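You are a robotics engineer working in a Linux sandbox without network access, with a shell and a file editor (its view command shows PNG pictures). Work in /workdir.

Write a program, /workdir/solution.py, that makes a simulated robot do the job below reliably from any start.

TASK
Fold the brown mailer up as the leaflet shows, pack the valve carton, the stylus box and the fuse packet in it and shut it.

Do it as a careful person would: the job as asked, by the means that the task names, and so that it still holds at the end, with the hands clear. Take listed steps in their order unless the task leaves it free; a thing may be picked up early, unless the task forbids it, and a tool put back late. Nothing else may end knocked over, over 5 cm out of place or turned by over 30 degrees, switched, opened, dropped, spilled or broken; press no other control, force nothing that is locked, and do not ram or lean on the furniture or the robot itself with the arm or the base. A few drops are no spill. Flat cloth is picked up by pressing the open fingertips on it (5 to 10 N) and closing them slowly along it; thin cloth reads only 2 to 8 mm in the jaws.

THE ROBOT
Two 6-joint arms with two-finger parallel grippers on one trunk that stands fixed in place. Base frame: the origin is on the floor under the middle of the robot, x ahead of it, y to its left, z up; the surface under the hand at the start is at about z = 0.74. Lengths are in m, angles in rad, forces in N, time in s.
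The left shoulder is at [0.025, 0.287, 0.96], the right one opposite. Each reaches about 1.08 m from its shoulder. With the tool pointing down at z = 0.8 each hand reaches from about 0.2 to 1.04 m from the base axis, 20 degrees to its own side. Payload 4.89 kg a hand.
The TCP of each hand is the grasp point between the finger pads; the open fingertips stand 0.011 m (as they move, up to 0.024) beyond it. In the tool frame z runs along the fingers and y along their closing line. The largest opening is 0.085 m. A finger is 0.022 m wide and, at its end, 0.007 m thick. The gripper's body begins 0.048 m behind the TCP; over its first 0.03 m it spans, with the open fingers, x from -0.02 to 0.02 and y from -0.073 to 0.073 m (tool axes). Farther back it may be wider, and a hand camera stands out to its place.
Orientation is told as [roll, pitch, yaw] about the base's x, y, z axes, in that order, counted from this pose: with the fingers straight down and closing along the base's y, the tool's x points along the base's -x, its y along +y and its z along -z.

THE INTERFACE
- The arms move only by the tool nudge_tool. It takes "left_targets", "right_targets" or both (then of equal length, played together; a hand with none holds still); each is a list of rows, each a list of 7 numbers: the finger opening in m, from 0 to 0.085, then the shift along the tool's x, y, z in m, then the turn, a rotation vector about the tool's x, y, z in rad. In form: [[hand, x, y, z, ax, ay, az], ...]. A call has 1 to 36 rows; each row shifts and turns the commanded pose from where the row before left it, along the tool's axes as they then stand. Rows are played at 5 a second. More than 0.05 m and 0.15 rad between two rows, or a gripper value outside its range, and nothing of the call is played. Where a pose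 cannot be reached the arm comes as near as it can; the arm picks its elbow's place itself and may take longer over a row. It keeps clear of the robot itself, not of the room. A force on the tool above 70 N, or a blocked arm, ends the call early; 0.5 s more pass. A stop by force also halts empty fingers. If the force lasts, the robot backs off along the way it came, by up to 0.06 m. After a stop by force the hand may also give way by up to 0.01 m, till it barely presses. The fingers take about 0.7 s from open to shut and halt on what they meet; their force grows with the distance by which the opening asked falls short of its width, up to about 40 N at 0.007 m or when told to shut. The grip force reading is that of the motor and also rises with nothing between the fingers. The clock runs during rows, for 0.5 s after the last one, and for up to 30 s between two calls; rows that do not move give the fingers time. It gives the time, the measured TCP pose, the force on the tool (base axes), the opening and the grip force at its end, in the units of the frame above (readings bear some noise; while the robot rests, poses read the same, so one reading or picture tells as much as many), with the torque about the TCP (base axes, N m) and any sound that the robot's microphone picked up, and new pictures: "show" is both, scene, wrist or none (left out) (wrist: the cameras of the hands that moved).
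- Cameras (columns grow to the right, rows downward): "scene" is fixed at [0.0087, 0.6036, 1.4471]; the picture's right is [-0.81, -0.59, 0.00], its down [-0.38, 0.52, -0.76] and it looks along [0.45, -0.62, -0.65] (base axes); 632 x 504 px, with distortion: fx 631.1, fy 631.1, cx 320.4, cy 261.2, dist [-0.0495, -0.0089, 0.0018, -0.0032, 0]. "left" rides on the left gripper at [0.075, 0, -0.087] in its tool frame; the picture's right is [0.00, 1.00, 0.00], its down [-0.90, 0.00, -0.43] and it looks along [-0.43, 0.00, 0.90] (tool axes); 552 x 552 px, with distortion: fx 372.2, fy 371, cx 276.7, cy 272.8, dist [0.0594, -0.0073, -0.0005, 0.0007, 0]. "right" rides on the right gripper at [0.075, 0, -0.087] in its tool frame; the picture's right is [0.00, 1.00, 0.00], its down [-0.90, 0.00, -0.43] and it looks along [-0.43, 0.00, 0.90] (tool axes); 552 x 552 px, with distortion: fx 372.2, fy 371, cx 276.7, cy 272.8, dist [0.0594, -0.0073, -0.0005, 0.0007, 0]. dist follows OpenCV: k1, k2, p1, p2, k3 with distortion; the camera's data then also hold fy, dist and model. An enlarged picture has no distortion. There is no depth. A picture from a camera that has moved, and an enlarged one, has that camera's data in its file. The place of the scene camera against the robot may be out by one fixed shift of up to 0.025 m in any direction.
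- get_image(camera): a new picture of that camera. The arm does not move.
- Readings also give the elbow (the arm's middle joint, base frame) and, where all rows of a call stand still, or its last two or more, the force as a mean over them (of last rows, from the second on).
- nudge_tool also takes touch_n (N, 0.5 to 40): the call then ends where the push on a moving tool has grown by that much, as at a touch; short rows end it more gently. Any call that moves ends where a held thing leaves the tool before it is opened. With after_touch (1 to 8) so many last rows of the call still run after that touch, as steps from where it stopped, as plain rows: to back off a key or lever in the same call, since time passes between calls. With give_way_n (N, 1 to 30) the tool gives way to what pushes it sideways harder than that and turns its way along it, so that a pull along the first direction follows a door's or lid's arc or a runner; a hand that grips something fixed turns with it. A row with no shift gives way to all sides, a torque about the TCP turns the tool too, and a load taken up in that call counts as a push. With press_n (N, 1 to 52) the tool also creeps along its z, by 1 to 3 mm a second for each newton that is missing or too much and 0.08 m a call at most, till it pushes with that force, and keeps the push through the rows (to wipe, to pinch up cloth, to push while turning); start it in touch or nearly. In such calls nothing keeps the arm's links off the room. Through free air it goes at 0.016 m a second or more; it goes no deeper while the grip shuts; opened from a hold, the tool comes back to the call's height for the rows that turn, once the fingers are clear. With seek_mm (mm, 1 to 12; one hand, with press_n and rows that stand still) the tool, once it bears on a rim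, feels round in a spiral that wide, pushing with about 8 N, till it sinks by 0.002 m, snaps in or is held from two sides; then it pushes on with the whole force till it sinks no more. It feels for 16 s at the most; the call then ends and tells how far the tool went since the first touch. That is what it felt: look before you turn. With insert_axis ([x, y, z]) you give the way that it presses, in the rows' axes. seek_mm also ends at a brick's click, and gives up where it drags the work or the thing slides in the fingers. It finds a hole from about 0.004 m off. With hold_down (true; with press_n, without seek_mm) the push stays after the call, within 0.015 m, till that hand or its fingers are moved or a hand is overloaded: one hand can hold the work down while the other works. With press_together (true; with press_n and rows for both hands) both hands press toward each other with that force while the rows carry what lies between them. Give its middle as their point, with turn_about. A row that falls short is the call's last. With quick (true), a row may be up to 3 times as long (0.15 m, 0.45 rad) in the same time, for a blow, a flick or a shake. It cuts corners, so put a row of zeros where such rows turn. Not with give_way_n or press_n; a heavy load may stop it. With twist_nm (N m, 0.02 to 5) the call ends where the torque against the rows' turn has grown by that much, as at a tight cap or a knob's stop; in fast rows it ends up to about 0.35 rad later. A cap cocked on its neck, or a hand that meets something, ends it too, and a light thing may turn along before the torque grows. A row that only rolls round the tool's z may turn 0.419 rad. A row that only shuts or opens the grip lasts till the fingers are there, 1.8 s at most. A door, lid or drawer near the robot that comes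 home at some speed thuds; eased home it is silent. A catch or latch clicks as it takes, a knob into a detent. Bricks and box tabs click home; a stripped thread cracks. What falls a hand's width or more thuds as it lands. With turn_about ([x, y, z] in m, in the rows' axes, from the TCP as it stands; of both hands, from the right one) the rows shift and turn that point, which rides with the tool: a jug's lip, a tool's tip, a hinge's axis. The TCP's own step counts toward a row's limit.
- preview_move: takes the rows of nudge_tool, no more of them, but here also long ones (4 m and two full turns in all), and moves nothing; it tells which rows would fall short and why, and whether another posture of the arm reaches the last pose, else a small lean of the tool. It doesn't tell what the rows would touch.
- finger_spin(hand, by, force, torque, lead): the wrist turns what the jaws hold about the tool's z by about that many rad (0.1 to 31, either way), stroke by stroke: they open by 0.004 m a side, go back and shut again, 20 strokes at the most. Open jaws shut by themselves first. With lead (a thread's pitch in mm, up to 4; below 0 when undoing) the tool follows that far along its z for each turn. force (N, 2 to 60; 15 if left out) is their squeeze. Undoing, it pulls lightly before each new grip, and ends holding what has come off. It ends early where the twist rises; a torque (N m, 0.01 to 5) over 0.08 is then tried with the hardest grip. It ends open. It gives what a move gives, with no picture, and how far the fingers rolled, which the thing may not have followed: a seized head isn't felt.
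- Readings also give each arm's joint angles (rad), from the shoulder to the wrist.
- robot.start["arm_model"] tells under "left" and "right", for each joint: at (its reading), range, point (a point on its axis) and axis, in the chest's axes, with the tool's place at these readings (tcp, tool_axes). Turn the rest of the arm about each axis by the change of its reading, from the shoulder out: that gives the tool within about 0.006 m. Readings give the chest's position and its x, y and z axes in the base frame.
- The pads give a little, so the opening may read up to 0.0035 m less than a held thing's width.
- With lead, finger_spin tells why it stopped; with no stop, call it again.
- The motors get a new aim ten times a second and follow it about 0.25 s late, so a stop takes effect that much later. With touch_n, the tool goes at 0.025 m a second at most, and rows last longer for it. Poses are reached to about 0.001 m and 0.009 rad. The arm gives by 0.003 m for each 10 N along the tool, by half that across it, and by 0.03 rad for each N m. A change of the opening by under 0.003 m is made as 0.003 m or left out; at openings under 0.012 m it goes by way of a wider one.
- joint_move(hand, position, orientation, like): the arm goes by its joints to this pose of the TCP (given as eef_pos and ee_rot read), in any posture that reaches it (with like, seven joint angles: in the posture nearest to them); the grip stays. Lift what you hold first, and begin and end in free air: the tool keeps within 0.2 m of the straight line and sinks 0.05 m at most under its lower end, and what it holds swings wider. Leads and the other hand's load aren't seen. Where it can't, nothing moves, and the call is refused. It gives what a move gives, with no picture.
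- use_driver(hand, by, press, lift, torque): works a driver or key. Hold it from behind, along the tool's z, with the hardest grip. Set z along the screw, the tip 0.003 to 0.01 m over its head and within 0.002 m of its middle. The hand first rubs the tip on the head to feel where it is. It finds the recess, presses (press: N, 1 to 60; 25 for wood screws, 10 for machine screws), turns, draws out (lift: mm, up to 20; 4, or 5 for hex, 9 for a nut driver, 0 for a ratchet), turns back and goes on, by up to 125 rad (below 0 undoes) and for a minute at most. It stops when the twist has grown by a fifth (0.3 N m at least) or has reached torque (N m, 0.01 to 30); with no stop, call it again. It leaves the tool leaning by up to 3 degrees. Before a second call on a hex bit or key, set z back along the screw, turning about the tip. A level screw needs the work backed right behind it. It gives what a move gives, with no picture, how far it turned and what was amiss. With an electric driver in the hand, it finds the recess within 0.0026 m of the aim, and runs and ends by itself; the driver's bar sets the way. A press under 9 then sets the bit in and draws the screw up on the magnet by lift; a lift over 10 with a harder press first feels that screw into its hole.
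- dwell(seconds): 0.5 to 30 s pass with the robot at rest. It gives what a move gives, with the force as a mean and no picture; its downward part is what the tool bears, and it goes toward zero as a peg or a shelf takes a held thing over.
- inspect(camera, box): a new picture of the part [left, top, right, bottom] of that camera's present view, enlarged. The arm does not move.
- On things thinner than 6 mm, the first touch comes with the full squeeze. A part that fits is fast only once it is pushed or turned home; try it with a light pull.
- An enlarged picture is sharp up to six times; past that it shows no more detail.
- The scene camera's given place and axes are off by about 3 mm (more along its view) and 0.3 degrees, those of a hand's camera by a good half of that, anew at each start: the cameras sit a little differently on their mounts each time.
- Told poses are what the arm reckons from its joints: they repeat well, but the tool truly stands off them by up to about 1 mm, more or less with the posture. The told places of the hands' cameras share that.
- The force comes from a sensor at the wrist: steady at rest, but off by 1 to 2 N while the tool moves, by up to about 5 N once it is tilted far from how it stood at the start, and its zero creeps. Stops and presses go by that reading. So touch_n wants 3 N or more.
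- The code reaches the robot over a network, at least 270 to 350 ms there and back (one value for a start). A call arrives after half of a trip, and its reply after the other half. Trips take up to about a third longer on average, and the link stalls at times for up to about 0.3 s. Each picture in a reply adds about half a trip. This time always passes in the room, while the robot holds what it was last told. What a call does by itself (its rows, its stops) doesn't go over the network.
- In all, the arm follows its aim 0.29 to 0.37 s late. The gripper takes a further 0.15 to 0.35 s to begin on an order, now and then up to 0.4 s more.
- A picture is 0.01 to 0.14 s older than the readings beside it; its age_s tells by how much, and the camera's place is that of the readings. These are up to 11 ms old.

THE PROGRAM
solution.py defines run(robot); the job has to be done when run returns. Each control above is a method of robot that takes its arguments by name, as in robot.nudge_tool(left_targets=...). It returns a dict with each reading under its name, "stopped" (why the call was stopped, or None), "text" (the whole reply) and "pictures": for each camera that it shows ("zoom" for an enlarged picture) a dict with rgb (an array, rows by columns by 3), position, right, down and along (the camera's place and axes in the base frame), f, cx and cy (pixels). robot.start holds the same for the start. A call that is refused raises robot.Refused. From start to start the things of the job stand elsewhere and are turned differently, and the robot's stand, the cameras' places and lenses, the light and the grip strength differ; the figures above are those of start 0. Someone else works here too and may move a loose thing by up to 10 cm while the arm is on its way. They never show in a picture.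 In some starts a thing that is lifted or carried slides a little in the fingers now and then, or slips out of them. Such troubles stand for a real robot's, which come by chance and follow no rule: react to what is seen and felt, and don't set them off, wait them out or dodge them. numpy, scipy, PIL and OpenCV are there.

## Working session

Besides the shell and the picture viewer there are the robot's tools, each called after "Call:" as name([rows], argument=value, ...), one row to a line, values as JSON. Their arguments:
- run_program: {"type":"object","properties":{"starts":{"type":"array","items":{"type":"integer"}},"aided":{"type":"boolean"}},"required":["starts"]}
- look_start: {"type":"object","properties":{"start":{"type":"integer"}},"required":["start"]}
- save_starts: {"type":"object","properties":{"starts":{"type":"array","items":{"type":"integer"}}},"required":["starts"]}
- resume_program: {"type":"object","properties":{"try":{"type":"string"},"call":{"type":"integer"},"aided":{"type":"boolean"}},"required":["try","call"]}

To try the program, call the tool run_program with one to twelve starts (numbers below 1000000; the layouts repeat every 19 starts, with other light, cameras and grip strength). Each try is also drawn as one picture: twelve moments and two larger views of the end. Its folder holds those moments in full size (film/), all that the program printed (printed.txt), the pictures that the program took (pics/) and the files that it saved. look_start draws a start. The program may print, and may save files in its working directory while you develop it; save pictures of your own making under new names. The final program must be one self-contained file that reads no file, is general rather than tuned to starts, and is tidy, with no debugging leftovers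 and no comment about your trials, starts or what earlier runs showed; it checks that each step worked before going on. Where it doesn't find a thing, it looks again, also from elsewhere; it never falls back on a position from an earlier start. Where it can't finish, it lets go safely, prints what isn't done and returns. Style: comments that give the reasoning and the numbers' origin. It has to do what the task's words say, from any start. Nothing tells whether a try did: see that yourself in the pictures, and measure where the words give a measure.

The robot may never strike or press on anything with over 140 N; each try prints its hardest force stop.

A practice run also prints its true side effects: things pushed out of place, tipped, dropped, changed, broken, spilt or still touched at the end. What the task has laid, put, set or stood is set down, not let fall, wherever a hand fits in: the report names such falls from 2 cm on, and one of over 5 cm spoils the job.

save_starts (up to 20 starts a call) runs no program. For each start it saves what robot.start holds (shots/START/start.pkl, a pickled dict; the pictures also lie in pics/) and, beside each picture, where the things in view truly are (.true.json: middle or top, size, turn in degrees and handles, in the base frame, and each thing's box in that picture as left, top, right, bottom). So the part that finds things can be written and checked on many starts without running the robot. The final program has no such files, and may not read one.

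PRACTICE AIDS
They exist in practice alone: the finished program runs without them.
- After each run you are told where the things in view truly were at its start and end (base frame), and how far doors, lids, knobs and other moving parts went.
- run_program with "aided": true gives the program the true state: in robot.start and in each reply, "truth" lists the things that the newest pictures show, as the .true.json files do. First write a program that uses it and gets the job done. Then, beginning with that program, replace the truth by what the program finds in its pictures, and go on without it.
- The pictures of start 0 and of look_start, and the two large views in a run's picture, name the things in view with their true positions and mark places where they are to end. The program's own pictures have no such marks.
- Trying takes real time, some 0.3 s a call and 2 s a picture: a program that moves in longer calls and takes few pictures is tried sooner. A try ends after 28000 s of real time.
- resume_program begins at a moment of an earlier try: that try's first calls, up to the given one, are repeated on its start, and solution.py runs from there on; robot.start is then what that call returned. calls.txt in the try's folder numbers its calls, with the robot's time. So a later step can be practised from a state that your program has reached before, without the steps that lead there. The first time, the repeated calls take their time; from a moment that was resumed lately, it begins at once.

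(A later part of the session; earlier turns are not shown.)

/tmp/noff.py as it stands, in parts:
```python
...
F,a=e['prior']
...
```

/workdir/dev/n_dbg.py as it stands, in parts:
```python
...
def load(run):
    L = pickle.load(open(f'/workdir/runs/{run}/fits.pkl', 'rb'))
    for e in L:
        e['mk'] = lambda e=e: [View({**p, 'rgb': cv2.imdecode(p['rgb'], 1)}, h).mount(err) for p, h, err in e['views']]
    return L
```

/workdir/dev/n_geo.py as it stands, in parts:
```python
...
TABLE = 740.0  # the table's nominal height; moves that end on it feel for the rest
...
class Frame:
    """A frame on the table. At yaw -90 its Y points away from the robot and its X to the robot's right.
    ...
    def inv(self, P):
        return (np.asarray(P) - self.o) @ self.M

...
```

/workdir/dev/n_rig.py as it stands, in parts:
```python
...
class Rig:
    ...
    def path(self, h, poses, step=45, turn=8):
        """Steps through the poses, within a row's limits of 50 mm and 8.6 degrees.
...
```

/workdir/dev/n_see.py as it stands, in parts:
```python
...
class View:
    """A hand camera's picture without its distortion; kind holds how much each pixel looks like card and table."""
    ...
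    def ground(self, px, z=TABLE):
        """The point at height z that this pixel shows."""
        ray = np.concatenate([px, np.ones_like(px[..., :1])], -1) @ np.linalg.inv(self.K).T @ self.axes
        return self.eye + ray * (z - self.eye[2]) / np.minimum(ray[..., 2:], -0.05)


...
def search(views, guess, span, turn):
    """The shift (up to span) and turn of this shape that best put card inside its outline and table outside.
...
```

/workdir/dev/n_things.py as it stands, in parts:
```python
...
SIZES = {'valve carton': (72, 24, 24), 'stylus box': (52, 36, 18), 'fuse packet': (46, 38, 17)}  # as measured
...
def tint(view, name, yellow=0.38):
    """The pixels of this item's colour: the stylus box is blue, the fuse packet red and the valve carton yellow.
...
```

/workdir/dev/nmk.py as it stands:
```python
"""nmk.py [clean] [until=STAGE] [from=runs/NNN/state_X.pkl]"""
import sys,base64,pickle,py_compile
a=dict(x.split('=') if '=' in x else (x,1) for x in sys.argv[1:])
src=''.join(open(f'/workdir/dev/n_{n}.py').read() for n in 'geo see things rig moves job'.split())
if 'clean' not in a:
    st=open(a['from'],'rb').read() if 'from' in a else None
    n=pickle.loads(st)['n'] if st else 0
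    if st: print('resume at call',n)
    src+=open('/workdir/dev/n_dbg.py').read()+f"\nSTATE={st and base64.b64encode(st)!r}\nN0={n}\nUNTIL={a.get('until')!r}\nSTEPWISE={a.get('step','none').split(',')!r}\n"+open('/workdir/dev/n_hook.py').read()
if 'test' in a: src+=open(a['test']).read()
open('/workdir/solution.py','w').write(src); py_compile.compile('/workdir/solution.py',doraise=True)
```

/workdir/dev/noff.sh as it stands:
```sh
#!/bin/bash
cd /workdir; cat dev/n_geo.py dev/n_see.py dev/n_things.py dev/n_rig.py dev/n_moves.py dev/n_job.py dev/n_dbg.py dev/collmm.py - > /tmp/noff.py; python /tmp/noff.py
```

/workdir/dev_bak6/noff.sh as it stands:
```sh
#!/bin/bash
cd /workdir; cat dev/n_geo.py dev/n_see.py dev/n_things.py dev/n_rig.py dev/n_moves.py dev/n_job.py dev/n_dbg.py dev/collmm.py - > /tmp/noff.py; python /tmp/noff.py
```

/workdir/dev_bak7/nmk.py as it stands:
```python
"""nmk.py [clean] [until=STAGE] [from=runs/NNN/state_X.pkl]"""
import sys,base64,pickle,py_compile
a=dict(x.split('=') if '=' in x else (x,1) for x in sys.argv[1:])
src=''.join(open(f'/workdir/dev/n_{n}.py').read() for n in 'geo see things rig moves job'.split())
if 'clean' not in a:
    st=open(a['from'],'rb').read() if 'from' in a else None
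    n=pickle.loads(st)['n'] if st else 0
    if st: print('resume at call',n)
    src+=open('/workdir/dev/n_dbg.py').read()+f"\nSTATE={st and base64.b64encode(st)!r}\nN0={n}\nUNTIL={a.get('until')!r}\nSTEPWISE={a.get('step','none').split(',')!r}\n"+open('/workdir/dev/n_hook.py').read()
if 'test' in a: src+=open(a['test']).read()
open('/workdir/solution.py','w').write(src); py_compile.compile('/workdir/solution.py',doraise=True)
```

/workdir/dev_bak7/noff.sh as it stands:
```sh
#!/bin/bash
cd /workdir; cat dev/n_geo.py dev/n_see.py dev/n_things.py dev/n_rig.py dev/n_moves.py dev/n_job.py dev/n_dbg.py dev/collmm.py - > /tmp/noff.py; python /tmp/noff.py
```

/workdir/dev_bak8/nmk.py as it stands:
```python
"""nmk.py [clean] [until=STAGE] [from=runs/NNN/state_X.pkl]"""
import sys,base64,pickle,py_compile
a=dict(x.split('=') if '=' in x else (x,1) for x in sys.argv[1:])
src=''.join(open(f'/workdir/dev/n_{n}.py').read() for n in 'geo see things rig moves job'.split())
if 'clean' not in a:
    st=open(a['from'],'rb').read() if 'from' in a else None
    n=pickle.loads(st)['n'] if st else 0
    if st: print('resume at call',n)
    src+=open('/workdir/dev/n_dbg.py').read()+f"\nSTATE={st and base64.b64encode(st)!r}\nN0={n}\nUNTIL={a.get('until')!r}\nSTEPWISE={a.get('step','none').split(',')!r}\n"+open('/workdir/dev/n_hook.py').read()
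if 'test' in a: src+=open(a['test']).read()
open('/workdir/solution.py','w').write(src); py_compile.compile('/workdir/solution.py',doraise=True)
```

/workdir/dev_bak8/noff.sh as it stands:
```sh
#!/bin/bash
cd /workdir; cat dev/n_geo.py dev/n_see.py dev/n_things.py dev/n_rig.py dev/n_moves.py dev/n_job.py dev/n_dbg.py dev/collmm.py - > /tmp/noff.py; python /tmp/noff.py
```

Call:
run_program(starts=[81,85,86,87,89,90,91,93], aided=true)

```text
start 81: the program ran to its end; ended at 1246 s after 353 calls; force stops 0; side effects: none; picture: runs/063_start81/film.png
truly, at the start (base frame, m): brown mailer middle [0.346, -0.015, 0.741], turned -84.0 degrees; valve carton middle [0.424, 0.218, 0.752], turned 57.0 degrees; brown mailer inside top [0.35, -0.015, 0.743], turned -84.0 degrees; fuse packet middle [0.45, -0.29, 0.748], turned -85.0 degrees; brown mailer left lid wing middle [0.495, 0.099, 0.741], turned to 0.0 degrees (shut 90.0, open 0.0); mailer leaflet middle [0.755, -0.018, 0.873], turned -80.0 degrees; brown mailer tuck flap middle [0.58, 0.009, 0.741], turned to -0.0 degrees (shut 90.0, open 0.0); brown mailer lid middle [0.505, 0.001, 0.741], turned to -0.0 degrees (shut 90.0, open 0.0); brown mailer left back ear middle [0.413, 0.1, 0.741], turned to 0.0 degrees (shut 90.0, open 0.0); brown mailer back wall middle [0.426, -0.007, 0.741], turned to -0.0 degrees (shut 90.0, open 0.0); brown mailer right lid wing middle [0.515, -0.096, 0.741], turned to 0.0 degrees (shut 90.0, open 0.0); brown mailer right inner wall middle [0.365, -0.196, 0.741], turned to -0.0 degrees (shut 90.0, open 0.0); brown mailer left outer wall middle [0.334, 0.101, 0.741], turned to -0.0 degrees (shut 90.0, open 0.0); brown mailer right back ear middle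 [0.436, -0.114, 0.741], turned to 0.0 degrees (shut 90.0, open 0.0); brown mailer left wall top middle [0.33, 0.134, 0.741], turned to -0.0 degrees (shut 90.0, open 0.0); brown mailer right wall top middle [0.362, -0.164, 0.741], turned to -0.0 degrees (shut 90.0, open 0.0)
truly, at the end (base frame, m): brown mailer middle [0.473, 0.001, 0.741], turned -89.0 degrees; brown mailer left wall top middle [0.47, 0.087, 0.799], turned to 93.5 degrees (shut 90.0, open 0.0); brown mailer right wall top middle [0.475, -0.084, 0.799], turned to 93.3 degrees (shut 90.0, open 0.0); brown mailer left outer wall middle [0.47, 0.09, 0.771], turned to 89.5 degrees (shut 90.0, open 0.0); brown mailer left lid wing middle [0.472, 0.078, 0.776], turned to 91.6 degrees (shut 90.0, open 0.0); brown mailer left inner wall middle [0.47, 0.083, 0.771], turned to 85.8 degrees (shut 90.0, open 0.0); brown mailer right outer wall middle [0.475, -0.087, 0.771], turned to 89.5 degrees (shut 90.0, open 0.0); brown mailer right lid wing middle [0.476, -0.075, 0.776], turned to 91.1 degrees (shut 90.0, open 0.0); brown mailer right inner wall middle [0.475, -0.08, 0.771], turned to 86.0 degrees (shut 90.0, open 0.0); brown mailer lid middle [0.473, 0.001, 0.797], turned to 91.4 degrees (shut 90.0, open 0.0); brown mailer front wall middle [0.421, 0.0, 0.77], turned to 89.2 degrees (shut 90.0, open 0.0); brown mailer tuck flap middle [0.424, 0.0, 0.769], turned to 88.1 degrees (shut 90.0, open 0.0); brown mailer back wall middle [0.523, 0.003, 0.771], turned to 91.2 degrees (shut 90.0, open 0.0)
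truly, parts that move: brown mailer left lid wing turns from 90 (shut) to 0 (open) degrees: 0 at the start, -1.5 to 172 on the way, 91.6 at the end; brown mailer tuck flap turns from 90 (shut) to 0 (open) degrees: -0 at the start, -3 to 112.9 on the way, 88.1 at the end; brown mailer lid turns from 90 (shut) to 0 (open) degrees: -0 at the start, -8.9 to 91.4 on the way, 91.4 at the end; brown mailer left back ear turns from 90 (shut) to 0 (open) degrees: 0 at the start, -37.3 to 163.5 on the way, 89.5 at the end; brown mailer back wall turns from 90 (shut) to 0 (open) degrees: -0 at the start, -0 to 150.3 on the way, 91.2 at the end; brown mailer right lid wing turns from 90 (shut) to 0 (open) degrees: 0 at the start, 0 to 172 on the way, 91.1 at the end; brown mailer right inner wall turns from 90 (shut) to 0 (open) degrees: -0 at the start, -0 to 100.2 on the way, 86 at the end; brown mailer left outer wall turns from 90 (shut) to 0 (open) degrees: -0 at the start, -0.2 to 90.5 on the way, 89.5 at the end
done 351

start 85: the program ran to its end; ended at 1243 s after 356 calls; force stops 0; side effects: none; picture: runs/063_start85/film.png
truly, at the start (base frame, m): brown mailer middle [0.605, 0.038, 0.741], turned -126.0 degrees; valve carton middle [0.763, 0.253, 0.752], turned -176.0 degrees; brown mailer inside top [0.608, 0.036, 0.743], turned -126.0 degrees; stylus box middle [0.845, -0.245, 0.749], turned -2.0 degrees; fuse packet middle [0.65, -0.273, 0.748], turned -12.0 degrees; brown mailer right inner wall middle [0.499, -0.109, 0.741], turned to -0.0 degrees (shut 90.0, open 0.0); brown mailer right wall top middle [0.517, -0.084, 0.741], turned to -0.0 degrees (shut 90.0, open 0.0); brown mailer right back ear middle [0.606, -0.095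, 0.741], turned to 0.0 degrees (shut 90.0, open 0.0); brown mailer left inner wall middle [0.71, 0.186, 0.741], turned to -0.0 degrees (shut 90.0, open 0.0); brown mailer right outer wall middle [0.536, -0.057, 0.741], turned to -0.0 degrees (shut 90.0, open 0.0); brown mailer left wall top middle [0.692, 0.16, 0.741], turned to -0.0 degrees (shut 90.0, open 0.0); brown mailer left front ear middle [0.603, 0.172, 0.741], turned to -0.0 degrees (shut 90.0, open 0.0); brown mailer right lid wing middle [0.677, -0.135, 0.741], turned to 0.0 degrees (shut 90.0, open 0.0); brown mailer left outer wall middle [0.673, 0.134, 0.741], turned to -0.0 degrees (shut 90.0, open 0.0); brown mailer right front ear middle [0.478, -0.003, 0.741], turned to -0.0 degrees (shut 90.0, open 0.0); brown mailer left back ear middle [0.731, 0.079, 0.741], turned to 0.0 degrees (shut 90.0, open 0.0)
truly, at the end (base frame, m): brown mailer middle [0.614, 0.002, 0.741], turned -89.0 degrees; brown mailer left wall top middle [0.613, 0.087, 0.799], turned to 92.5 degrees (shut 90.0, open 0.0); brown mailer right wall top middle [0.616, -0.084, 0.799], turned to 91.9 degrees (shut 90.0, open 0.0); brown mailer left outer wall middle [0.613, 0.09, 0.771], turned to 89.5 degrees (shut 90.0, open 0.0); brown mailer left lid wing middle [0.614, 0.078, 0.776], turned to 91.9 degrees (shut 90.0, open 0.0); brown mailer left inner wall middle [0.613, 0.083, 0.771], turned to 86.8 degrees (shut 90.0, open 0.0); brown mailer right outer wall middle [0.616, -0.087, 0.771], turned to 89.5 degrees (shut 90.0, open 0.0); brown mailer right lid wing middle [0.617, -0.075, 0.776], turned to 91.3 degrees (shut 90.0, open 0.0); brown mailer right inner wall middle [0.616, -0.08, 0.771], turned to 87.4 degrees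 (shut 90.0, open 0.0); brown mailer front wall middle [0.562, 0.001, 0.77], turned to 89.2 degrees (shut 90.0, open 0.0); brown mailer lid middle [0.615, 0.002, 0.797], turned to 91.4 degrees (shut 90.0, open 0.0); brown mailer tuck flap middle [0.565, 0.001, 0.769], turned to 88.2 degrees (shut 90.0, open 0.0)
truly, parts that move: brown mailer right inner wall turns from 90 (shut) to 0 (open) degrees: -0 at the start, -0 to 109.9 on the way, 87.4 at the end; brown mailer right wall top turns from 90 (shut) to 0 (open) degrees: -0 at the start, -0 to 98.5 on the way, 91.9 at the end; brown mailer right back ear turns from 90 (shut) to 0 (open) degrees: 0 at the start, -27.8 to 155.8 on the way, 89.5 at the end; brown mailer left inner wall turns from 90 (shut) to 0 (open) degrees: -0 at the start, -0 to 100 on the way, 86.8 at the end; brown mailer right outer wall turns from 90 (shut) to 0 (open) degrees: -0 at the start, -0 to 90.4 on the way, 89.5 at the end; brown mailer left wall top turns from 90 (shut) to 0 (open) degrees: -0 at the start, -1.3 to 98.1 on the way, 92.5 at the end; brown mailer left front ear turns from 90 (shut) to 0 (open) degrees: -0 at the start, -18.7 to 163.6 on the way, 89.4 at the end; brown mailer right lid wing turns from 90 (shut) to 0 (open) degrees: 0 at the start, 0 to 172 on the way, 91.3 at the end
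done 354

start 86: the program ran to its end; ended at 1237 s after 352 calls; force stops 0; side effects: none; picture: runs/063_start86/film.png
truly, at the start (base frame, m): brown mailer middle [0.489, 0.022, 0.741], turned -127.0 degrees; valve carton middle [0.562, 0.316, 0.752], turned -151.0 degrees; brown mailer inside top [0.492, 0.019, 0.743], turned -127.0 degrees; stylus box middle [0.721, -0.353, 0.749], turned 15.0 degrees; fuse packet middle [0.801, -0.218, 0.748], turned -170.0 degrees; brown mailer left front ear middle [0.49, 0.155, 0.741], turned to -0.0 degrees (shut 90.0, open 0.0); brown mailer left inner wall middle [0.598, 0.166, 0.741], turned to -0.0 degrees (shut 90.0, open 0.0); brown mailer left wall top middle [0.579, 0.141, 0.741], turned to -0.0 degrees (shut 90.0, open 0.0); brown mailer left outer wall middle [0.559, 0.115, 0.741], turned to -0.0 degrees (shut 90.0, open 0.0); brown mailer front wall middle [0.425, 0.07, 0.741], turned to 0.0 degrees (shut 90.0, open 0.0); brown mailer left back ear middle [0.616, 0.06, 0.741], turned to 0.0 degrees (shut 90.0, open 0.0); brown mailer tuck flap middle [0.676, -0.12, 0.741], turned to -0.0 degrees (shut 90.0, open 0.0); brown mailer right lid wing middle [0.557, -0.153, 0.741], turned to 0.0 degrees (shut 90.0, open 0.0); brown mailer back wall middle [0.553, -0.027, 0.741], turned to -0.0 degrees (shut 90.0, open 0.0); brown mailer lid middle [0.616, -0.074, 0.741], turned to -0.0 degrees (shut 90.0, open 0.0); brown mailer left lid wing middle [0.675, 0.004, 0.741], turned to 0.0 degrees (shut 90.0, open 0.0)
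truly, at the end (base frame, m): brown mailer left wall top middle [0.514, 0.089, 0.799], turned to 91.2 degrees (shut 90.0, open 0.0); brown mailer right wall top middle [0.517, -0.081, 0.799], turned to 92.7 degrees (shut 90.0, open 0.0); brown mailer left outer wall middle [0.514, 0.092, 0.771], turned to 89.5 degrees (shut 90.0, open 0.0); brown mailer left lid wing middle [0.515, 0.08, 0.776], turned to 91.8 degrees (shut 90.0, open 0.0); brown mailer right outer wall middle [0.517, -0.085, 0.771], turned to 89.5 degrees (shut 90.0, open 0.0); brown mailer right lid wing middle [0.518, -0.073, 0.776], turned to 91.5 degrees (shut 90.0, open 0.0); brown mailer right inner wall middle [0.517, -0.077, 0.771], turned to 86.6 degrees (shut 90.0, open 0.0); brown mailer lid middle [0.516, 0.004, 0.797], turned to 91.4 degrees (shut 90.0, open 0.0); brown mailer front wall middle [0.463, 0.003, 0.77], turned to 89.2 degrees (shut 90.0, open 0.0); brown mailer back wall middle [0.566, 0.005, 0.771], turned to 91.2 degrees (shut 90.0, open 0.0)
truly, parts that move: brown mailer left front ear turns from 90 (shut) to 0 (open) degrees: -0 at the start, -21.2 to 161.8 on the way, 89.4 at the end; brown mailer left inner wall turns from 90 (shut) to 0 (open) degrees: -0 at the start, -0 to 110.8 on the way, 88.1 at the end; brown mailer left wall top turns from 90 (shut) to 0 (open) degrees: -0 at the start, -1.2 to 98.5 on the way, 91.2 at the end; brown mailer left outer wall turns from 90 (shut) to 0 (open) degrees: -0 at the start, -0.1 to 90.5 on the way, 89.5 at the end; brown mailer front wall turns from 90 (shut) to 0 (open) degrees: 0 at the start, 0 to 145.6 on the way, 89.2 at the end; brown mailer left back ear turns from 90 (shut) to 0 (open) degrees: 0 at the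 start, -29 to 159.5 on the way, 89.5 at the end; brown mailer tuck flap turns from 90 (shut) to 0 (open) degrees: -0 at the start, -2 to 108.6 on the way, 88.1 at the end; brown mailer right lid wing turns from 90 (shut) to 0 (open) degrees: 0 at the start, 0 to 172 on the way, 91.5 at the end
done 350

start 87: the program ran to its end; ended at 1307 s after 368 calls; force stops 0; side effects: none; picture: runs/063_start87/film.png
truly, at the start (base frame, m): brown mailer middle [0.54, -0.103, 0.741], turned -121.0 degrees; valve carton middle [0.736, 0.123, 0.752], turned -53.0 degrees; brown mailer inside top [0.543, -0.105, 0.743], turned -121.0 degrees; stylus box middle [0.762, -0.325, 0.749], turned 107.0 degrees; fuse packet middle [0.545, -0.308, 0.748], turned -74.0 degrees; brown mailer left inner wall middle [0.634, 0.052, 0.741], turned to -0.0 degrees (shut 90.0, open 0.0); brown mailer left wall top middle [0.618, 0.025, 0.741], turned to -0.0 degrees (shut 90.0, open 0.0); brown mailer left front ear middle [0.528, 0.03, 0.741], turned to -0.0 degrees (shut 90.0, open 0.0); brown mailer left outer wall middle [0.601, -0.003, 0.741], turned to -0.0 degrees (shut 90.0, open 0.0); brown mailer left back ear middle [0.663, -0.052, 0.741], turned to 0.0 degrees (shut 90.0, open 0.0); brown mailer front wall middle [0.471, -0.061, 0.741], turned to 0.0 degrees (shut 90.0, open 0.0); brown mailer right lid wing middle [0.625, -0.27, 0.741], turned to 0.0 degrees (shut 90.0, open 0.0); brown mailer left lid wing middle [0.727, -0.102, 0.741], turned to 0.0 degrees (shut 90.0, open 0.0); brown mailer right back ear middle [0.552, -0.236, 0.741], turned to 0.0 degrees (shut 90.0, open 0.0); brown mailer back wall middle [0.609, -0.145, 0.741], turned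 to -0.0 degrees (shut 90.0, open 0.0); brown mailer tuck flap middle [0.74, -0.225, 0.741], turned to -0.0 degrees (shut 90.0, open 0.0)
truly, at the end (base frame, m): brown mailer left wall top middle [0.559, 0.089, 0.799], turned to 91.8 degrees (shut 90.0, open 0.0); brown mailer right wall top middle [0.568, -0.081, 0.799], turned to 91.9 degrees (shut 90.0, open 0.0); brown mailer left outer wall middle [0.559, 0.092, 0.771], turned to 89.5 degrees (shut 90.0, open 0.0); brown mailer left lid wing middle [0.56, 0.08, 0.776], turned to 92.1 degrees (shut 90.0, open 0.0); brown mailer left inner wall middle [0.559, 0.085, 0.771], turned to 87.5 degrees (shut 90.0, open 0.0); brown mailer right outer wall middle [0.569, -0.084, 0.771], turned to 89.5 degrees (shut 90.0, open 0.0); brown mailer right lid wing middle [0.569, -0.072, 0.776], turned to 91.0 degrees (shut 90.0, open 0.0); brown mailer right inner wall middle [0.568, -0.077, 0.771], turned to 87.4 degrees (shut 90.0, open 0.0); brown mailer lid middle [0.564, 0.004, 0.797], turned to 91.5 degrees (shut 90.0, open 0.0); brown mailer front wall middle [0.512, 0.001, 0.77], turned to 89.3 degrees (shut 90.0, open 0.0); brown mailer tuck flap middle [0.515, 0.001, 0.769], turned to 88.1 degrees (shut 90.0, open 0.0); brown mailer back wall middle [0.614, 0.007, 0.771], turned to 91.1 degrees (shut 90.0, open 0.0)
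truly, parts that move: brown mailer left inner wall turns from 90 (shut) to 0 (open) degrees: -0 at the start, -0 to 100.2 on the way, 87.5 at the end; brown mailer left wall top turns from 90 (shut) to 0 (open) degrees: -0 at the start, -1.2 to 98.3 on the way, 91.8 at the end; brown mailer left front ear turns from 90 (shut) to 0 (open) degrees: -0 at the start, -18.3 to 161.9 on the way, 89.4 at the end; brown mailer left outer wall turns from 90 (shut) to 0 (open) degrees: -0 at the start, -0.2 to 90.5 on the way, 89.5 at the end; brown mailer left back ear turns from 90 (shut) to 0 (open) degrees: 0 at the start, -36 to 161.3 on the way, 89.5 at the end; brown mailer front wall turns from 90 (shut) to 0 (open) degrees: 0 at the start, -0.1 to 144.5 on the way, 89.3 at the end; brown mailer right lid wing turns from 90 (shut) to 0 (open) degrees: 0 at the start, 0 to 172 on the way, 91 at the end; brown mailer left lid wing turns from 90 (shut) to 0 (open) degrees: 0 at the start, -1.5 to 172 on the way, 92.1 at the end
done 366

start 89: the program ran to its end; ended at 1245 s after 351 calls; force stops 0; side effects: none; picture: runs/063_start89/film.png
truly, at the start (base frame, m): brown mailer middle [0.471, -0.025, 0.741], turned -106.0 degrees; valve carton middle [0.604, 0.297, 0.752], turned -168.0 degrees; brown mailer inside top [0.475, -0.026, 0.743], turned -106.0 degrees; stylus box middle [0.697, -0.204, 0.749], turned 142.0 degrees; fuse packet middle [0.508, -0.309, 0.748], turned 38.0 degrees; brown mailer left inner wall middle [0.52, 0.149, 0.741], turned to -0.0 degrees (shut 90.0, open 0.0); brown mailer left back ear middle [0.576, 0.057, 0.741], turned to 0.0 degrees (shut 90.0, open 0.0); brown mailer left wall top middle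 [0.512, 0.119, 0.741], turned to -0.0 degrees (shut 90.0, open 0.0); brown mailer left lid wing middle [0.652, 0.026, 0.741], turned to 0.0 degrees (shut 90.0, open 0.0); brown mailer left outer wall middle [0.503, 0.088, 0.741], turned to -0.0 degrees (shut 90.0, open 0.0); brown mailer left front ear middle [0.424, 0.1, 0.741], turned to -0.0 degrees (shut 90.0, open 0.0); brown mailer back wall middle [0.549, -0.047, 0.741], turned to -0.0 degrees (shut 90.0, open 0.0); brown mailer lid middle [0.625, -0.068, 0.741], turned to -0.0 degrees (shut 90.0, open 0.0); brown mailer tuck flap middle [0.697, -0.089, 0.741], turned to -0.0 degrees (shut 90.0, open 0.0); brown mailer right lid wing middle [0.599, -0.163, 0.741], turned to 0.0 degrees (shut 90.0, open 0.0); mailer leaflet middle [0.886, -0.096, 0.873], turned -88.0 degrees
truly, at the end (base frame, m): brown mailer middle [0.513, -0.003, 0.741], turned -90.0 degrees; brown mailer left wall top middle [0.512, 0.083, 0.799], turned to 93.9 degrees (shut 90.0, open 0.0); brown mailer right wall top middle [0.513, -0.088, 0.799], turned to 91.6 degrees (shut 90.0, open 0.0); brown mailer left outer wall middle [0.512, 0.086, 0.771], turned to 89.5 degrees (shut 90.0, open 0.0); brown mailer left lid wing middle [0.514, 0.074, 0.776], turned to 92.2 degrees (shut 90.0, open 0.0); brown mailer left inner wall middle [0.512, 0.079, 0.771], turned to 85.4 degrees (shut 90.0, open 0.0); brown mailer right outer wall middle [0.513, -0.091, 0.771], turned to 89.5 degrees (shut 90.0, open 0.0); brown mailer right lid wing middle [0.514, -0.079, 0.776], turned to 91.5 degrees (shut 90.0, open 0.0); brown mailer right inner wall middle [0.513, -0.084, 0.771], turned to 87.7 degrees (shut 90.0, open 0.0); brown mailer lid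 middle [0.513, -0.003, 0.797], turned to 91.4 degrees (shut 90.0, open 0.0); brown mailer front wall middle [0.461, -0.003, 0.77], turned to 89.2 degrees (shut 90.0, open 0.0); brown mailer tuck flap middle [0.464, -0.003, 0.769], turned to 88.1 degrees (shut 90.0, open 0.0); brown mailer back wall middle [0.564, -0.003, 0.771], turned to 91.2 degrees (shut 90.0, open 0.0)
truly, parts that move: brown mailer left inner wall turns from 90 (shut) to 0 (open) degrees: -0 at the start, -0 to 99.9 on the way, 85.4 at the end; brown mailer left back ear turns from 90 (shut) to 0 (open) degrees: 0 at the start, -32.4 to 163.5 on the way, 89.5 at the end; brown mailer left wall top turns from 90 (shut) to 0 (open) degrees: -0 at the start, -1.2 to 98.1 on the way, 93.9 at the end; brown mailer left lid wing turns from 90 (shut) to 0 (open) degrees: 0 at the start, -1.5 to 172 on the way, 92.2 at the end; brown mailer left outer wall turns from 90 (shut) to 0 (open) degrees: -0 at the start, -0.1 to 90.5 on the way, 89.5 at the end; brown mailer left front ear turns from 90 (shut) to 0 (open) degrees: -0 at the start, -17.6 to 161.8 on the way, 89.4 at the end; brown mailer back wall turns from 90 (shut) to 0 (open) degrees: -0 at the start, -0 to 149.2 on the way, 91.2 at the end; brown mailer lid turns from 90 (shut) to 0 (open) degrees: -0 at the start, -10.2 to 91.4 on the way, 91.4 at the end
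done 349

start 90: the program ran to its end; ended at 1239 s after 364 calls; force stops 0; side effects: none; picture: runs/063_start90/film.png
truly, at the start (base frame, m): brown mailer middle [0.417, -0.084, 0.741], turned -115.0 degrees; valve carton middle [0.636, 0.332, 0.752], turned 72.0 degrees; brown mailer inside top [0.421, -0.086, 0.743], turned -115.0 degrees; stylus box middle [0.504, -0.334, 0.749], turned -114.0 degrees; fuse packet middle [0.578, -0.347, 0.748], turned -54.0 degrees; brown mailer left inner wall middle [0.494, 0.08, 0.741], turned to -0.0 degrees (shut 90.0, open 0.0); brown mailer left wall top middle [0.48, 0.052, 0.741], turned to -0.0 degrees (shut 90.0, open 0.0); brown mailer left outer wall middle [0.467, 0.023, 0.741], turned to -0.0 degrees (shut 90.0, open 0.0); brown mailer left back ear middle [0.534, -0.02, 0.741], turned to 0.0 degrees (shut 90.0, open 0.0); brown mailer left front ear middle [0.391, 0.047, 0.741], turned to -0.0 degrees (shut 90.0, open 0.0); brown mailer left lid wing middle [0.603, -0.062, 0.741], turned to 0.0 degrees (shut 90.0, open 0.0); brown mailer right lid wing middle [0.521, -0.24, 0.741], turned to 0.0 degrees (shut 90.0, open 0.0); brown mailer back wall middle [0.49, -0.118, 0.741], turned to -0.0 degrees (shut 90.0, open 0.0); brown mailer lid middle [0.562, -0.151, 0.741], turned to -0.0 degrees (shut 90.0, open 0.0); brown mailer right back ear middle [0.444, -0.215, 0.741], turned to 0.0 degrees (shut 90.0, open 0.0); brown mailer front wall middle [0.345, -0.05, 0.741], turned to 0.0 degrees (shut 90.0, open 0.0)
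truly, at the end (base frame, m): brown mailer middle [0.485, -0.002, 0.741], turned -89.0 degrees; brown mailer left wall top middle [0.483, 0.083, 0.799], turned to 91.7 degrees (shut 90.0, open 0.0); brown mailer right wall top middle [0.487, -0.088, 0.799], turned to 92.0 degrees (shut 90.0, open 0.0); brown mailer left outer wall middle [0.483, 0.086, 0.771], turned to 89.5 degrees (shut 90.0, open 0.0); brown mailer left lid wing middle [0.485, 0.074, 0.776], turned to 91.3 degrees (shut 90.0, open 0.0); brown mailer left inner wall middle [0.483, 0.079, 0.771], turned to 87.6 degrees (shut 90.0, open 0.0); brown mailer right outer wall middle [0.487, -0.091, 0.771], turned to 89.5 degrees (shut 90.0, open 0.0); brown mailer right lid wing middle [0.488, -0.079, 0.776], turned to 91.2 degrees (shut 90.0, open 0.0); brown mailer right inner wall middle [0.487, -0.084, 0.771], turned to 87.3 degrees (shut 90.0, open 0.0); brown mailer lid middle [0.486, -0.002, 0.797], turned to 91.4 degrees (shut 90.0, open 0.0); brown mailer front wall middle [0.433, -0.003, 0.77], turned to 89.2 degrees (shut 90.0, open 0.0); brown mailer back wall middle [0.536, -0.001, 0.771], turned to 91.2 degrees (shut 90.0, open 0.0)
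truly, parts that move: brown mailer left inner wall turns from 90 (shut) to 0 (open) degrees: -0 at the start, -0 to 109 on the way, 87.6 at the end; brown mailer left wall top turns from 90 (shut) to 0 (open) degrees: -0 at the start, -1.1 to 98.4 on the way, 91.7 at the end; brown mailer left outer wall turns from 90 (shut) to 0 (open) degrees: -0 at the start, -0.1 to 90.5 on the way, 89.5 at the end; brown mailer left back ear turns from 90 (shut) to 0 (open) degrees: 0 at the start, -31.1 to 162.3 on the way, 89.5 at the end; brown mailer left front ear turns from 90 (shut) to 0 (open) degrees: -0 at the start, -23.1 to 161.8 on the way, 89.4 at the end; brown mailer left lid wing turns from 90 (shut) to 0 (open) degrees: 0 at the start, -1.5 to 172 on the way, 91.3 at the end; brown mailer right lid wing turns from 90 (shut) to 0 (open) degrees: 0 at the start, 0 to 172 on the way, 91.2 at the end; brown mailer back wall turns from 90 (shut) to 0 (open) degrees: -0 at the start, -0.1 to 148.9 on the way, 91.2 at the end
done 362

start 91: the program ran to its end; ended at 1310 s after 362 calls; force stops 2, the hardest at 70 N; side effects: none; picture: runs/063_start91/film.png
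truly, at the start (base frame, m): brown mailer middle [0.319, 0.042, 0.741], turned -105.0 degrees; valve carton middle [0.48, 0.341, 0.752], turned -127.0 degrees; brown mailer inside top [0.323, 0.041, 0.743], turned -105.0 degrees; stylus box middle [0.558, -0.199, 0.749], turned 36.0 degrees; fuse packet middle [0.359, -0.194, 0.748], turned 159.0 degrees; mailer leaflet middle [0.774, -0.069, 0.873], turned -93.0 degrees; brown mailer tuck flap middle [0.546, -0.019, 0.741], turned to -0.0 degrees (shut 90.0, open 0.0); brown mailer right lid wing middle [0.448, -0.094, 0.741], turned to 0.0 degrees (shut 90.0, open 0.0); brown mailer left lid wing middle [0.499, 0.096, 0.741], turned to 0.0 degrees (shut 90.0, open 0.0); brown mailer left back ear middle [0.423, 0.125, 0.741], turned to 0.0 degrees (shut 90.0, open 0.0); brown mailer lid middle [0.473, 0.001, 0.741], turned to -0.0 degrees (shut 90.0, open 0.0); brown mailer left inner wall middle [0.366, 0.217, 0.741], turned to -0.0 degrees (shut 90.0, open 0.0); brown mailer left wall top middle [0.358, 0.187, 0.741], turned to -0.0 degrees (shut 90.0, open 0.0); brown mailer left outer wall middle [0.349, 0.156, 0.741], turned to -0.0 degrees (shut 90.0, open 0.0); brown mailer right back ear middle [0.368, -0.082, 0.741], turned to 0.0 degrees (shut 90.0, open 0.0); brown mailer back wall middle [0.397, 0.021, 0.741], turned to -0.0 degrees (shut 90.0, open 0.0)
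truly, at the end (base frame, m): brown mailer left wall top middle [0.472, 0.086, 0.799], turned to 93.8 degrees (shut 90.0, open 0.0); brown mailer right wall top middle [0.476, -0.084, 0.799], turned to 94.2 degrees (shut 90.0, open 0.0); brown mailer left outer wall middle [0.472, 0.09, 0.771], turned to 89.5 degrees (shut 90.0, open 0.0); brown mailer left lid wing middle [0.473, 0.077, 0.776], turned to 92.2 degrees (shut 90.0, open 0.0); brown mailer right outer wall middle [0.476, -0.087, 0.771], turned to 89.5 degrees (shut 90.0, open 0.0); brown mailer right lid wing middle [0.477, -0.075, 0.776], turned to 92.6 degrees (shut 90.0, open 0.0); brown mailer right inner wall middle [0.476, -0.08, 0.771], turned to 85.0 degrees (shut 90.0, open 0.0); brown mailer lid middle [0.474, 0.001, 0.797], turned to 91.4 degrees (shut 90.0, open 0.0); brown mailer front wall middle [0.422, 0.0, 0.77], turned to 89.2 degrees (shut 90.0, open 0.0); brown mailer back wall middle [0.525, 0.002, 0.771], turned to 91.2 degrees (shut 90.0, open 0.0)
truly, parts that move: brown mailer tuck flap turns from 90 (shut) to 0 (open) degrees: -0 at the start, -2.8 to 110.4 on the way, 88.2 at the end; brown mailer right lid wing turns from 90 (shut) to 0 (open) degrees: 0 at the start, 0 to 172 on the way, 92.6 at the end; brown mailer left lid wing turns from 90 (shut) to 0 (open) degrees: 0 at the start, -1.5 to 172 on the way, 92.2 at the end; brown mailer left back ear turns from 90 (shut) to 0 (open) degrees: 0 at the start, -27.9 to 163.1 on the way, 89.5 at the end; brown mailer lid turns from 90 (shut) to 0 (open) degrees: -0 at the start, -9.8 to 91.4 on the way, 91.4 at the end; brown mailer left inner wall turns from 90 (shut) to 0 (open) degrees: -0 at the start, -0 to 102.8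 on the way, 85.5 at the end; brown mailer left wall top turns from 90 (shut) to 0 (open) degrees: -0 at the start, -1.1 to 98.4 on the way, 93.8 at the end; brown mailer left outer wall turns from 90 (shut) to 0 (open) degrees: -0 at the start, -0.1 to 90.5 on the way, 89.5 at the end
done 360

start 93: the program ran to its end; ended at 1195 s after 345 calls; force stops 0; side effects: none; picture: runs/063_start93/film.png
truly, at the start (base frame, m): brown mailer middle [0.468, -0.125, 0.741], turned -96.0 degrees; valve carton middle [0.57, 0.135, 0.752], turned -40.0 degrees; brown mailer inside top [0.472, -0.125, 0.743], turned -96.0 degrees; stylus box middle [0.582, -0.343, 0.749], turned -31.0 degrees; fuse packet middle [0.438, -0.414, 0.748], turned -152.0 degrees; brown mailer left lid wing middle [0.638, -0.045, 0.741], turned to 0.0 degrees (shut 90.0, open 0.0); mailer leaflet middle [0.84, -0.054, 0.873], turned -97.0 degrees; brown mailer left back ear middle [0.559, -0.027, 0.741], turned to 0.0 degrees (shut 90.0, open 0.0); brown mailer lid middle [0.627, -0.142, 0.741], turned to -0.0 degrees (shut 90.0, open 0.0); brown mailer tuck flap middle [0.702, -0.15, 0.741], turned to -0.0 degrees (shut 90.0, open 0.0); brown mailer back wall middle [0.548, -0.134, 0.741], turned to -0.0 degrees (shut 90.0, open 0.0); brown mailer left wall top middle [0.485, 0.024, 0.741], turned to -0.0 degrees (shut 90.0, open 0.0); brown mailer left outer wall middle [0.481, -0.008, 0.741], turned to -0.0 degrees (shut 90.0, open 0.0); brown mailer left inner wall middle [0.488, 0.055, 0.741], turned to -0.0 degrees (shut 90.0, open 0.0); brown mailer right inner wall middle [0.449, -0.305, 0.741], turned to -0.0 degrees (shut 90.0, open 0.0); brown mailer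 right wall top middle [0.452, -0.274, 0.741], turned to -0.0 degrees (shut 90.0, open 0.0)
truly, at the end (base frame, m): brown mailer middle [0.472, -0.003, 0.741], turned -89.0 degrees; brown mailer left wall top middle [0.47, 0.083, 0.799], turned to 92.4 degrees (shut 90.0, open 0.0); brown mailer right wall top middle [0.474, -0.088, 0.799], turned to 94.1 degrees (shut 90.0, open 0.0); brown mailer left outer wall middle [0.47, 0.086, 0.771], turned to 89.5 degrees (shut 90.0, open 0.0); brown mailer left lid wing middle [0.472, 0.074, 0.776], turned to 92.0 degrees (shut 90.0, open 0.0); brown mailer right outer wall middle [0.474, -0.091, 0.771], turned to 89.5 degrees (shut 90.0, open 0.0); brown mailer right lid wing middle [0.475, -0.079, 0.776], turned to 91.5 degrees (shut 90.0, open 0.0); brown mailer right inner wall middle [0.474, -0.084, 0.771], turned to 85.1 degrees (shut 90.0, open 0.0); brown mailer lid middle [0.473, -0.003, 0.797], turned to 91.4 degrees (shut 90.0, open 0.0); brown mailer front wall middle [0.42, -0.004, 0.77], turned to 89.2 degrees (shut 90.0, open 0.0); brown mailer back wall middle [0.523, -0.001, 0.771], turned to 91.2 degrees (shut 90.0, open 0.0)
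truly, parts that move: brown mailer left lid wing turns from 90 (shut) to 0 (open) degrees: 0 at the start, -1.5 to 172 on the way, 92 at the end; brown mailer left back ear turns from 90 (shut) to 0 (open) degrees: 0 at the start, -38.2 to 161.3 on the way, 89.5 at the end; brown mailer lid turns from 90 (shut) to 0 (open) degrees: -0 at the start, -10.3 to 91.4 on the way, 91.4 at the end; brown mailer tuck flap turns from 90 (shut) to 0 (open) degrees: -0 at the start, -8.1 to 113.6 on the way, 88.2 at the end; brown mailer back wall turns from 90 (shut) to 0 (open) degrees: -0 at the start, -0 to 150.5 on the way, 91.2 at the end; brown mailer left wall top turns from 90 (shut) to 0 (open) degrees: -0 at the start, -1.1 to 98.2 on the way, 92.4 at the end; brown mailer left outer wall turns from 90 (shut) to 0 (open) degrees: -0 at the start, -0.1 to 90.5 on the way, 89.5 at the end; brown mailer left inner wall turns from 90 (shut) to 0 (open) degrees: -0 at the start, -0 to 100.1 on the way, 86.9 at the end
done 343
```

```bash
cd /workdir; for s in 81 85 86 87 89 90 91 93; do python dev/sum.py runs/063_start$s > /tmp/s.txt; grep -v '^|\|calib\|stands out\|lid steps\|DONE\|  err' /tmp/s.txt | cut -c1-150; grep '^|' /tmp/s.txt | grep -o "valve.*" | sed 's/|[0-9]* fold:tuck.*//' | cut -c1-330; grep -c "click" runs/063_start$s/log.txt; grep -o " se[0-9.]*" /tmp/s.txt | tr -d '\n'; echo; done; python dev/nmk.py clean; cp solution.py cand_a.py
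```

```text
## runs/063_start81
   [247] seat        r err -35.0,-2.1,-0.6 112/40 f=92(89) b=107(90) Ltop=90(94) Lin=90(85) Rout=38(90) Rtop=79(93) Rin=62(86) moved 
valve -40 -14 -32 42 -26,4,15 ,-1,0   valve -79 -40 -48 42 -53,3,15 ,1,0   stylu 3 38 -14 36 20,12,12 ,1,0   stylu 33 67 -15 35 50,11,12 ,-1,0   fuse -23 14 -16 29 -6,8,11 ,-1,0  
2
 se se60.6 se se60.2 se
## runs/063_start85
   [10]             r err +3.4,-1.0,+0.4 316/8
   [21]   JUMP fuse  [0.65, -0.273, 0.748] [0.712, -0.294, 0.748]
valve -42 -14 -33 41 -27,3,15 ,0,0   valve -64 -36 -33 41 -50,3,15 ,1,0   stylu 5 39 -15 35 21,11,12 ,0,0   stylu 34 67 -14 34 50,11,12 ,-1,0   fuse -24 13 -16 28 -7,7,11 ,0,0  
2
 se60.8 se se60.6 se
## runs/063_start86
   [3]   spot valve (array([567., 318.]), 31, (72, 24, 24)) ([0.562, 0.316, 0.752], -151.0, 0)
   [3]   spot stylu (array([ 723., -358.]), 15, (52, 36, 18)) ([0.721, -0.353, 0.749], 15.0, 0)
   [3]   spot fuse  (array([ 802., -223.]), 8, (46, 38, 17)) ([0.801, -0.218, 0.748], -170.0, 0)
   [10]             r err +4.4,+1.6,-0.0 283/40 moved 6,1,-0
   [229] lift_side   r err +3.4,-0.8,+0.3 234/20 Rbe=93(89) Rout=35(36)
   [247] seat        r err +4.1,-0.8,+0.4 163/32 Rout=79(90) Rtop=77 Rin=87(87)
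valve -43 -17 -31 41 -28,4,15 ,0,0   valve -79 -41 -33 40 -53,4,15 ,1,0   stylu 4 38 -21 28 19,3,12 ,0,0   stylu 34 68 -21 29 50,3,12 ,-1,0   fuse -24 13 -18 27 -7,3,11 ,1,0  
2
 se se60.8 se se60.7 se
## runs/063_start87
   [3]   spot fuse  (array([ 540., -308.]), -73, (46, 38, 17)) ([0.545, -0.308, 0.748], -74.0, 0)
   [10]             r err +3.6,-3.2,-0.0 306/19
   [69] drag        r err +0.7,-3.4,+0.3 316/9
   [70] -           r err +0.6,-3.6,+0.3 315/11
   [72] -           r err +0.7,-3.6,+0.3 241/16
   [76] land        r err +0.6,-3.4,+0.2 265/10
   [83] -           r err +0.7,-3.4,+0.3 494/39 b=3(9) lid=8(-2) Lbe=8(0) moved -1,2,2
   [84] -           r err +0.7,-3.6,+0.3 753/59 b=3(9) lid=8(-2) Lbe=8(0) moved -1,2,2
   [89] lift_lid    r err +0.8,-3.6,+0.3 227/50 b=9(14) lid=9(-1) Lbe=8(0)
   [90] -           r err +0.7,-3.6,+0.3 435/92 b=14(14) Rbe=-5(0)
   [91] -           r err +0.6,-3.7,+0.4 682/122 b=13(14) Rbe=-5(0)
   [107] land        r err +0.8,-3.5,+0.3 236/56 tuck=-3(1)
   [121] -           r err +1.2,-3.5,+0.4 324/27
   [123] -           r err +0.8,-3.6,+0.4 233/26
   [127] land        r err +0.9,-3.6,+0.3 236/16
   [136] prise_front r err +1.1,-3.6,+0.4 239/11 f=21(20)
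   [140] -           r err +1.1,-3.5,+0.5 325/19
   [142] -           r err +1.1,-3.5,+0.4 325/22
   [147] land        r err +1.0,-3.7,+0.4 300/24 Lfe=4(0)
   [154] bend_front  r err +1.1,-3.5,+0.4 325/28 f=87(86) moved -0,5,1
   [157] -           r err +1.3,-3.5,+0.3 301/33
   [164] land        r err +1.3,-3.4,+0.3 208/17
   [174] fold_ear    r err +1.0,-3.7,+0.6 229/6 f=85(80) Rfe=96(91)
   [238] land        r err +1.1,-3.5,+0.5 250/5
   [246] lift_side   r err +1.2,-3.6,+0.5 243/11 Rout=35
   [264] seat        r err +1.3,-3.5,+0.7 144/28 Rfe=94(89) Rout=79(90) Rtop=62 Rin=72(88)
   [302] -           r err -0.3,-3.4,+0.7 301/21
   [309] push_item   r err -0.5,-3.7,+0.7 290/19
   [323] -           r err -0.7,-3.5,+0.6 282/20
   [327] -           r err -0.2,-3.4,+0.4 284/20
valve -41 -15 -34 40 -27,2,15 ,0,0   valve -66 -39 -34 39 -52,2,15 ,1,0   stylu 6 40 -17 32 24,9,12 ,0,0   stylu 33 67 -17 32 52,10,12 ,-1,0   fuse -23 14 -18 27 -3,6,11 ,0,0  
2
 se se60.9 se se60.7 se
## runs/063_start89
valve -39 -13 1 40 -26,2,15 ,-1,0   valve -64 -38 -33 39 -51,1,15 ,0,0   stylu 8 41 -14 36 24,12,12 ,-1,0   stylu 35 69 -14 35 52,12,12 ,-1,0   fuse -24 13 -15 28 -6,7,11 ,0,0  
2
 se61.1 se se60.7 se
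## runs/063_start90
   [43]   JUMP valve [0.636, 0.332, 0.752] [0.673, 0.411, 0.752]
valve -42 -15 -31 43 -27,4,15 ,0,0   valve -66 -38 -29 43 -51,6,15 ,1,0   stylu 5 39 -21 28 22,3,12 ,0,0   stylu 34 68 -21 29 51,2,12 ,-1,0   fuse -25 13 -19 26 -6,2,11 ,0,0  
2
 se61.1 se se63.7 se61.0 se
## runs/063_start91
   [54] STOP stopped in row 16 (left hand): the force on the tool passed its limit at 70 N (the readings are from after the
   [65] STOP stopped in row 16 (right hand): the force on the tool passed its limit at 70 N (the readings are from after th
valve -40 -14 -32 41 -26,4,15 ,0,0   valve -65 -38 -32 41 -51,3,15 ,1,0   stylu 6 40 -20 30 25,3,12 ,0,0   stylu 31 66 -21 29 51,2,12 ,-1,0   fuse -27 12 -18 28 -6,2,11 ,0,0  
2
 se60.8 se se60.8 se
## runs/063_start93
   [3]   spot valve (array([573., 132.]), -40, (72, 24, 24)) ([0.57, 0.135, 0.752], -40.0, 0)
   [36]   JUMP valve [0.57, 0.134, 0.752] [0.57, 0.241, 0.752]
   [36] CARRY stopped in row 9 (left hand): the held thing left the tool; the commanded pose is now the measured one
valve -41 -15 -32 42 -27,4,15 ,0,0   valve -66 -38 -31 42 -52,5,15 ,1,0   stylu 4 38 -18 31 22,7,12 ,0,0   stylu 32 66 -17 32 50,7,12 ,-1,0   fuse -25 12 -16 28 -6,6,11 ,0,0  
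2
 se60.5 se se60.7 se
```

```bash
cd /workdir; dev/noff.sh <<'E'
import glob
for d in sorted(glob.glob('runs/06[23]_start*')+glob.glob('runs/05[79]_start*')):
    run=d[5:]
    try: L=load(run); log=open(d+'/log.txt').read()
    except Exception: continue
    m=re.search(r'\[(\d+)\] == fill',log)
    if not m: continue
    n=int(m[1]); out=[]
    for e in [e for e in L if e['n']<=n][-4:]:
        v=e['mk']()[0]; F=Frame(*e['true'][0]); r=[]
        for name,y in (('valve carton',0.25),('valve carton',0.31),('stylus box',0),('fuse packet',0)):
            mask = cv2.morphologyEx(np.uint8(tint(v, name, y)), cv2.MORPH_OPEN, np.ones((2, 2)))
            px = np.argwhere(mask)
            if not len(px): r.append(0); continue
            q = F.inv(v.ground(px[:, ::-1].astype(float), TABLE + T + SIZES[name][2]))[:, :2]
            patch = cv2.connectedComponents(cv2.dilate(mask, np.ones((9, 9))))[1][tuple(px.T)]
            within = (np.abs(q) < (79,50)).all(1)
            r.append(int(np.bincount(patch[within],minlength=1).max()))
        out.append(r)
    print(run,np.max(out,0),out[-1])
E
ls runs/063_start81/pics | tail -50 | head -12
```

```text
057_start23 [10  0  0 14] [0, 0, 0, 14]
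057_start41 [ 0  0  0 29] [0, 0, 0, 17]
057_start47 [ 0  0  0 34] [0, 0, 0, 4]
057_start49 [1071  372    0    0] [1071, 372, 0, 0]
057_start51 [62  0  0  0] [4, 0, 0, 0]
057_start53 [ 0  0  0 13] [0, 0, 0, 7]
059_start58 [75 38  0  0] [0, 0, 0, 0]
059_start59 [0 0 0 6] [0, 0, 0, 0]
059_start67 [0 0 0 0] [0, 0, 0, 0]
059_start71 [ 0  0  0 13] [0, 0, 0, 7]
059_start74 [0 0 0 4] [0, 0, 0, 0]
059_start75 [32 10  0 11] [32, 10, 0, 0]
062_start58 [34 14  0  0] [0, 0, 0, 0]
062_start69 [ 5  0  0 12] [5, 0, 0, 12]
062_start73 [5 0 0 4] [5, 0, 0, 4]
062_start76 [0 0 0 4] [0, 0, 0, 0]
062_start78 [0 0 0 0] [0, 0, 0, 0]
062_start79 [ 0  0  0 27] [0, 0, 0, 27]
062_start84 [ 3  0  0 24] [0, 0, 0, 24]
063_start81 [0 0 0 0] [0, 0, 0, 0]
063_start85 [ 0  0  0 10] [0, 0, 0, 0]
063_start86 [407   0   0  24] [407, 0, 0, 0]
063_start87 [ 0  0  0 10] [0, 0, 0, 0]
063_start89 [ 0  0  0 21] [0, 0, 0, 0]
063_start90 [ 1  0  0 10] [0, 0, 0, 0]
063_start91 [0 0 0 0] [0, 0, 0, 0]
063_start93 [ 0  0  0 15] [0, 0, 0, 0]
317_left.json
317_left.png
318_left.json
318_left.png
324_left.json
324_left.png
325_left.json
325_left.png
329_right.json
329_right.png
330_right.json
330_right.png
```

```bash
cd /workdir; dev/noff.sh <<'E'
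import glob,json,os
tiles=[]
for d in sorted(glob.glob('runs/06[23]_start*')+glob.glob('runs/05[79]_start*')):
    run=d[5:]
    try: L=load(run); log=open(d+'/log.txt').read()
    except Exception: continue
    for m in list(re.finditer(r'\[(\d+)\]   packed valve.*array\(\[ *(\S+), *(\S+),',log))[:1]:
        n=int(m[1]); c=np.array([float(m[2]),float(m[3])])
        f=f'{d}/pics/{n:03d}_left'
        if not os.path.exists(f+'.png'): print(run,'nopic'); continue
        pic=json.load(open(f+'.json')); pic['rgb']=cv2.imread(f+'.png')[...,::-1]
        v=View(pic,'left'); F=Frame(*[e for e in L if e['n']<=n][-1]['fit'][0])
        r,g,b=np.log(np.moveaxis(v.rgb+4,-1,0)); y=np.where((r-g>-0.02)&(r>np.log(45)),g-b-1.2*(r-g),-1)
        px=np.argwhere(y>-2); q=F.inv(v.ground(px[:,::-1].astype(float),TABLE+T+24))[:,:2].reshape(552,552,2)
        top=(np.abs(q-c)<(9,32)).all(-1); rest=(np.abs(q)<(79,50)).all(-1)&~(np.abs(q-c)<(22,48)).all(-1)
        print(run,top.sum(),'valve',np.round(np.percentile(y[top],[10,50,80]),2),'rest',np.round(np.percentile(y[rest],[50,90,98]),2),'rgb',np.round(np.median(v.rgb[top],0)))
        if run in('057_start49','063_start86','063_start89','063_start81'): tiles.append(cv2.resize(pic['rgb'][60:300,130:420,::-1],None,fx=1.5,fy=1.5))
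cv2.imwrite('/tmp/a.png',np.hstack(tiles))
E
```

```text
057_start23 nopic
057_start41 nopic
057_start47 nopic
057_start49 nopic
057_start51 nopic
057_start53 nopic
059_start58 nopic
059_start59 nopic
059_start67 nopic
059_start71 nopic
059_start74 nopic
059_start75 nopic
062_start58 nopic
062_start69 nopic
062_start73 nopic
062_start76 nopic
062_start78 nopic
062_start79 nopic
062_start84 nopic
063_start81 nopic
063_start85 nopic
063_start86 nopic
063_start87 nopic
063_start89 nopic
063_start90 nopic
063_start91 nopic
063_start93 nopicTraceback (most recent call last):
  File "/tmp/noff.py", line 1749, in <module>
    cv2.imwrite('/tmp/a.png',np.hstack(tiles))
                             ~~~~~~~~~^^^^^^^
    return _nx.concatenate(arrs, 1, dtype=dtype, casting=casting)
           ~~~~~~~~~~~~~~~^^^^^^^^^^^^^^^^^^^^^^^^^^^^^^^^^^^^^^^
ValueError: need at least one array to concatenate
```

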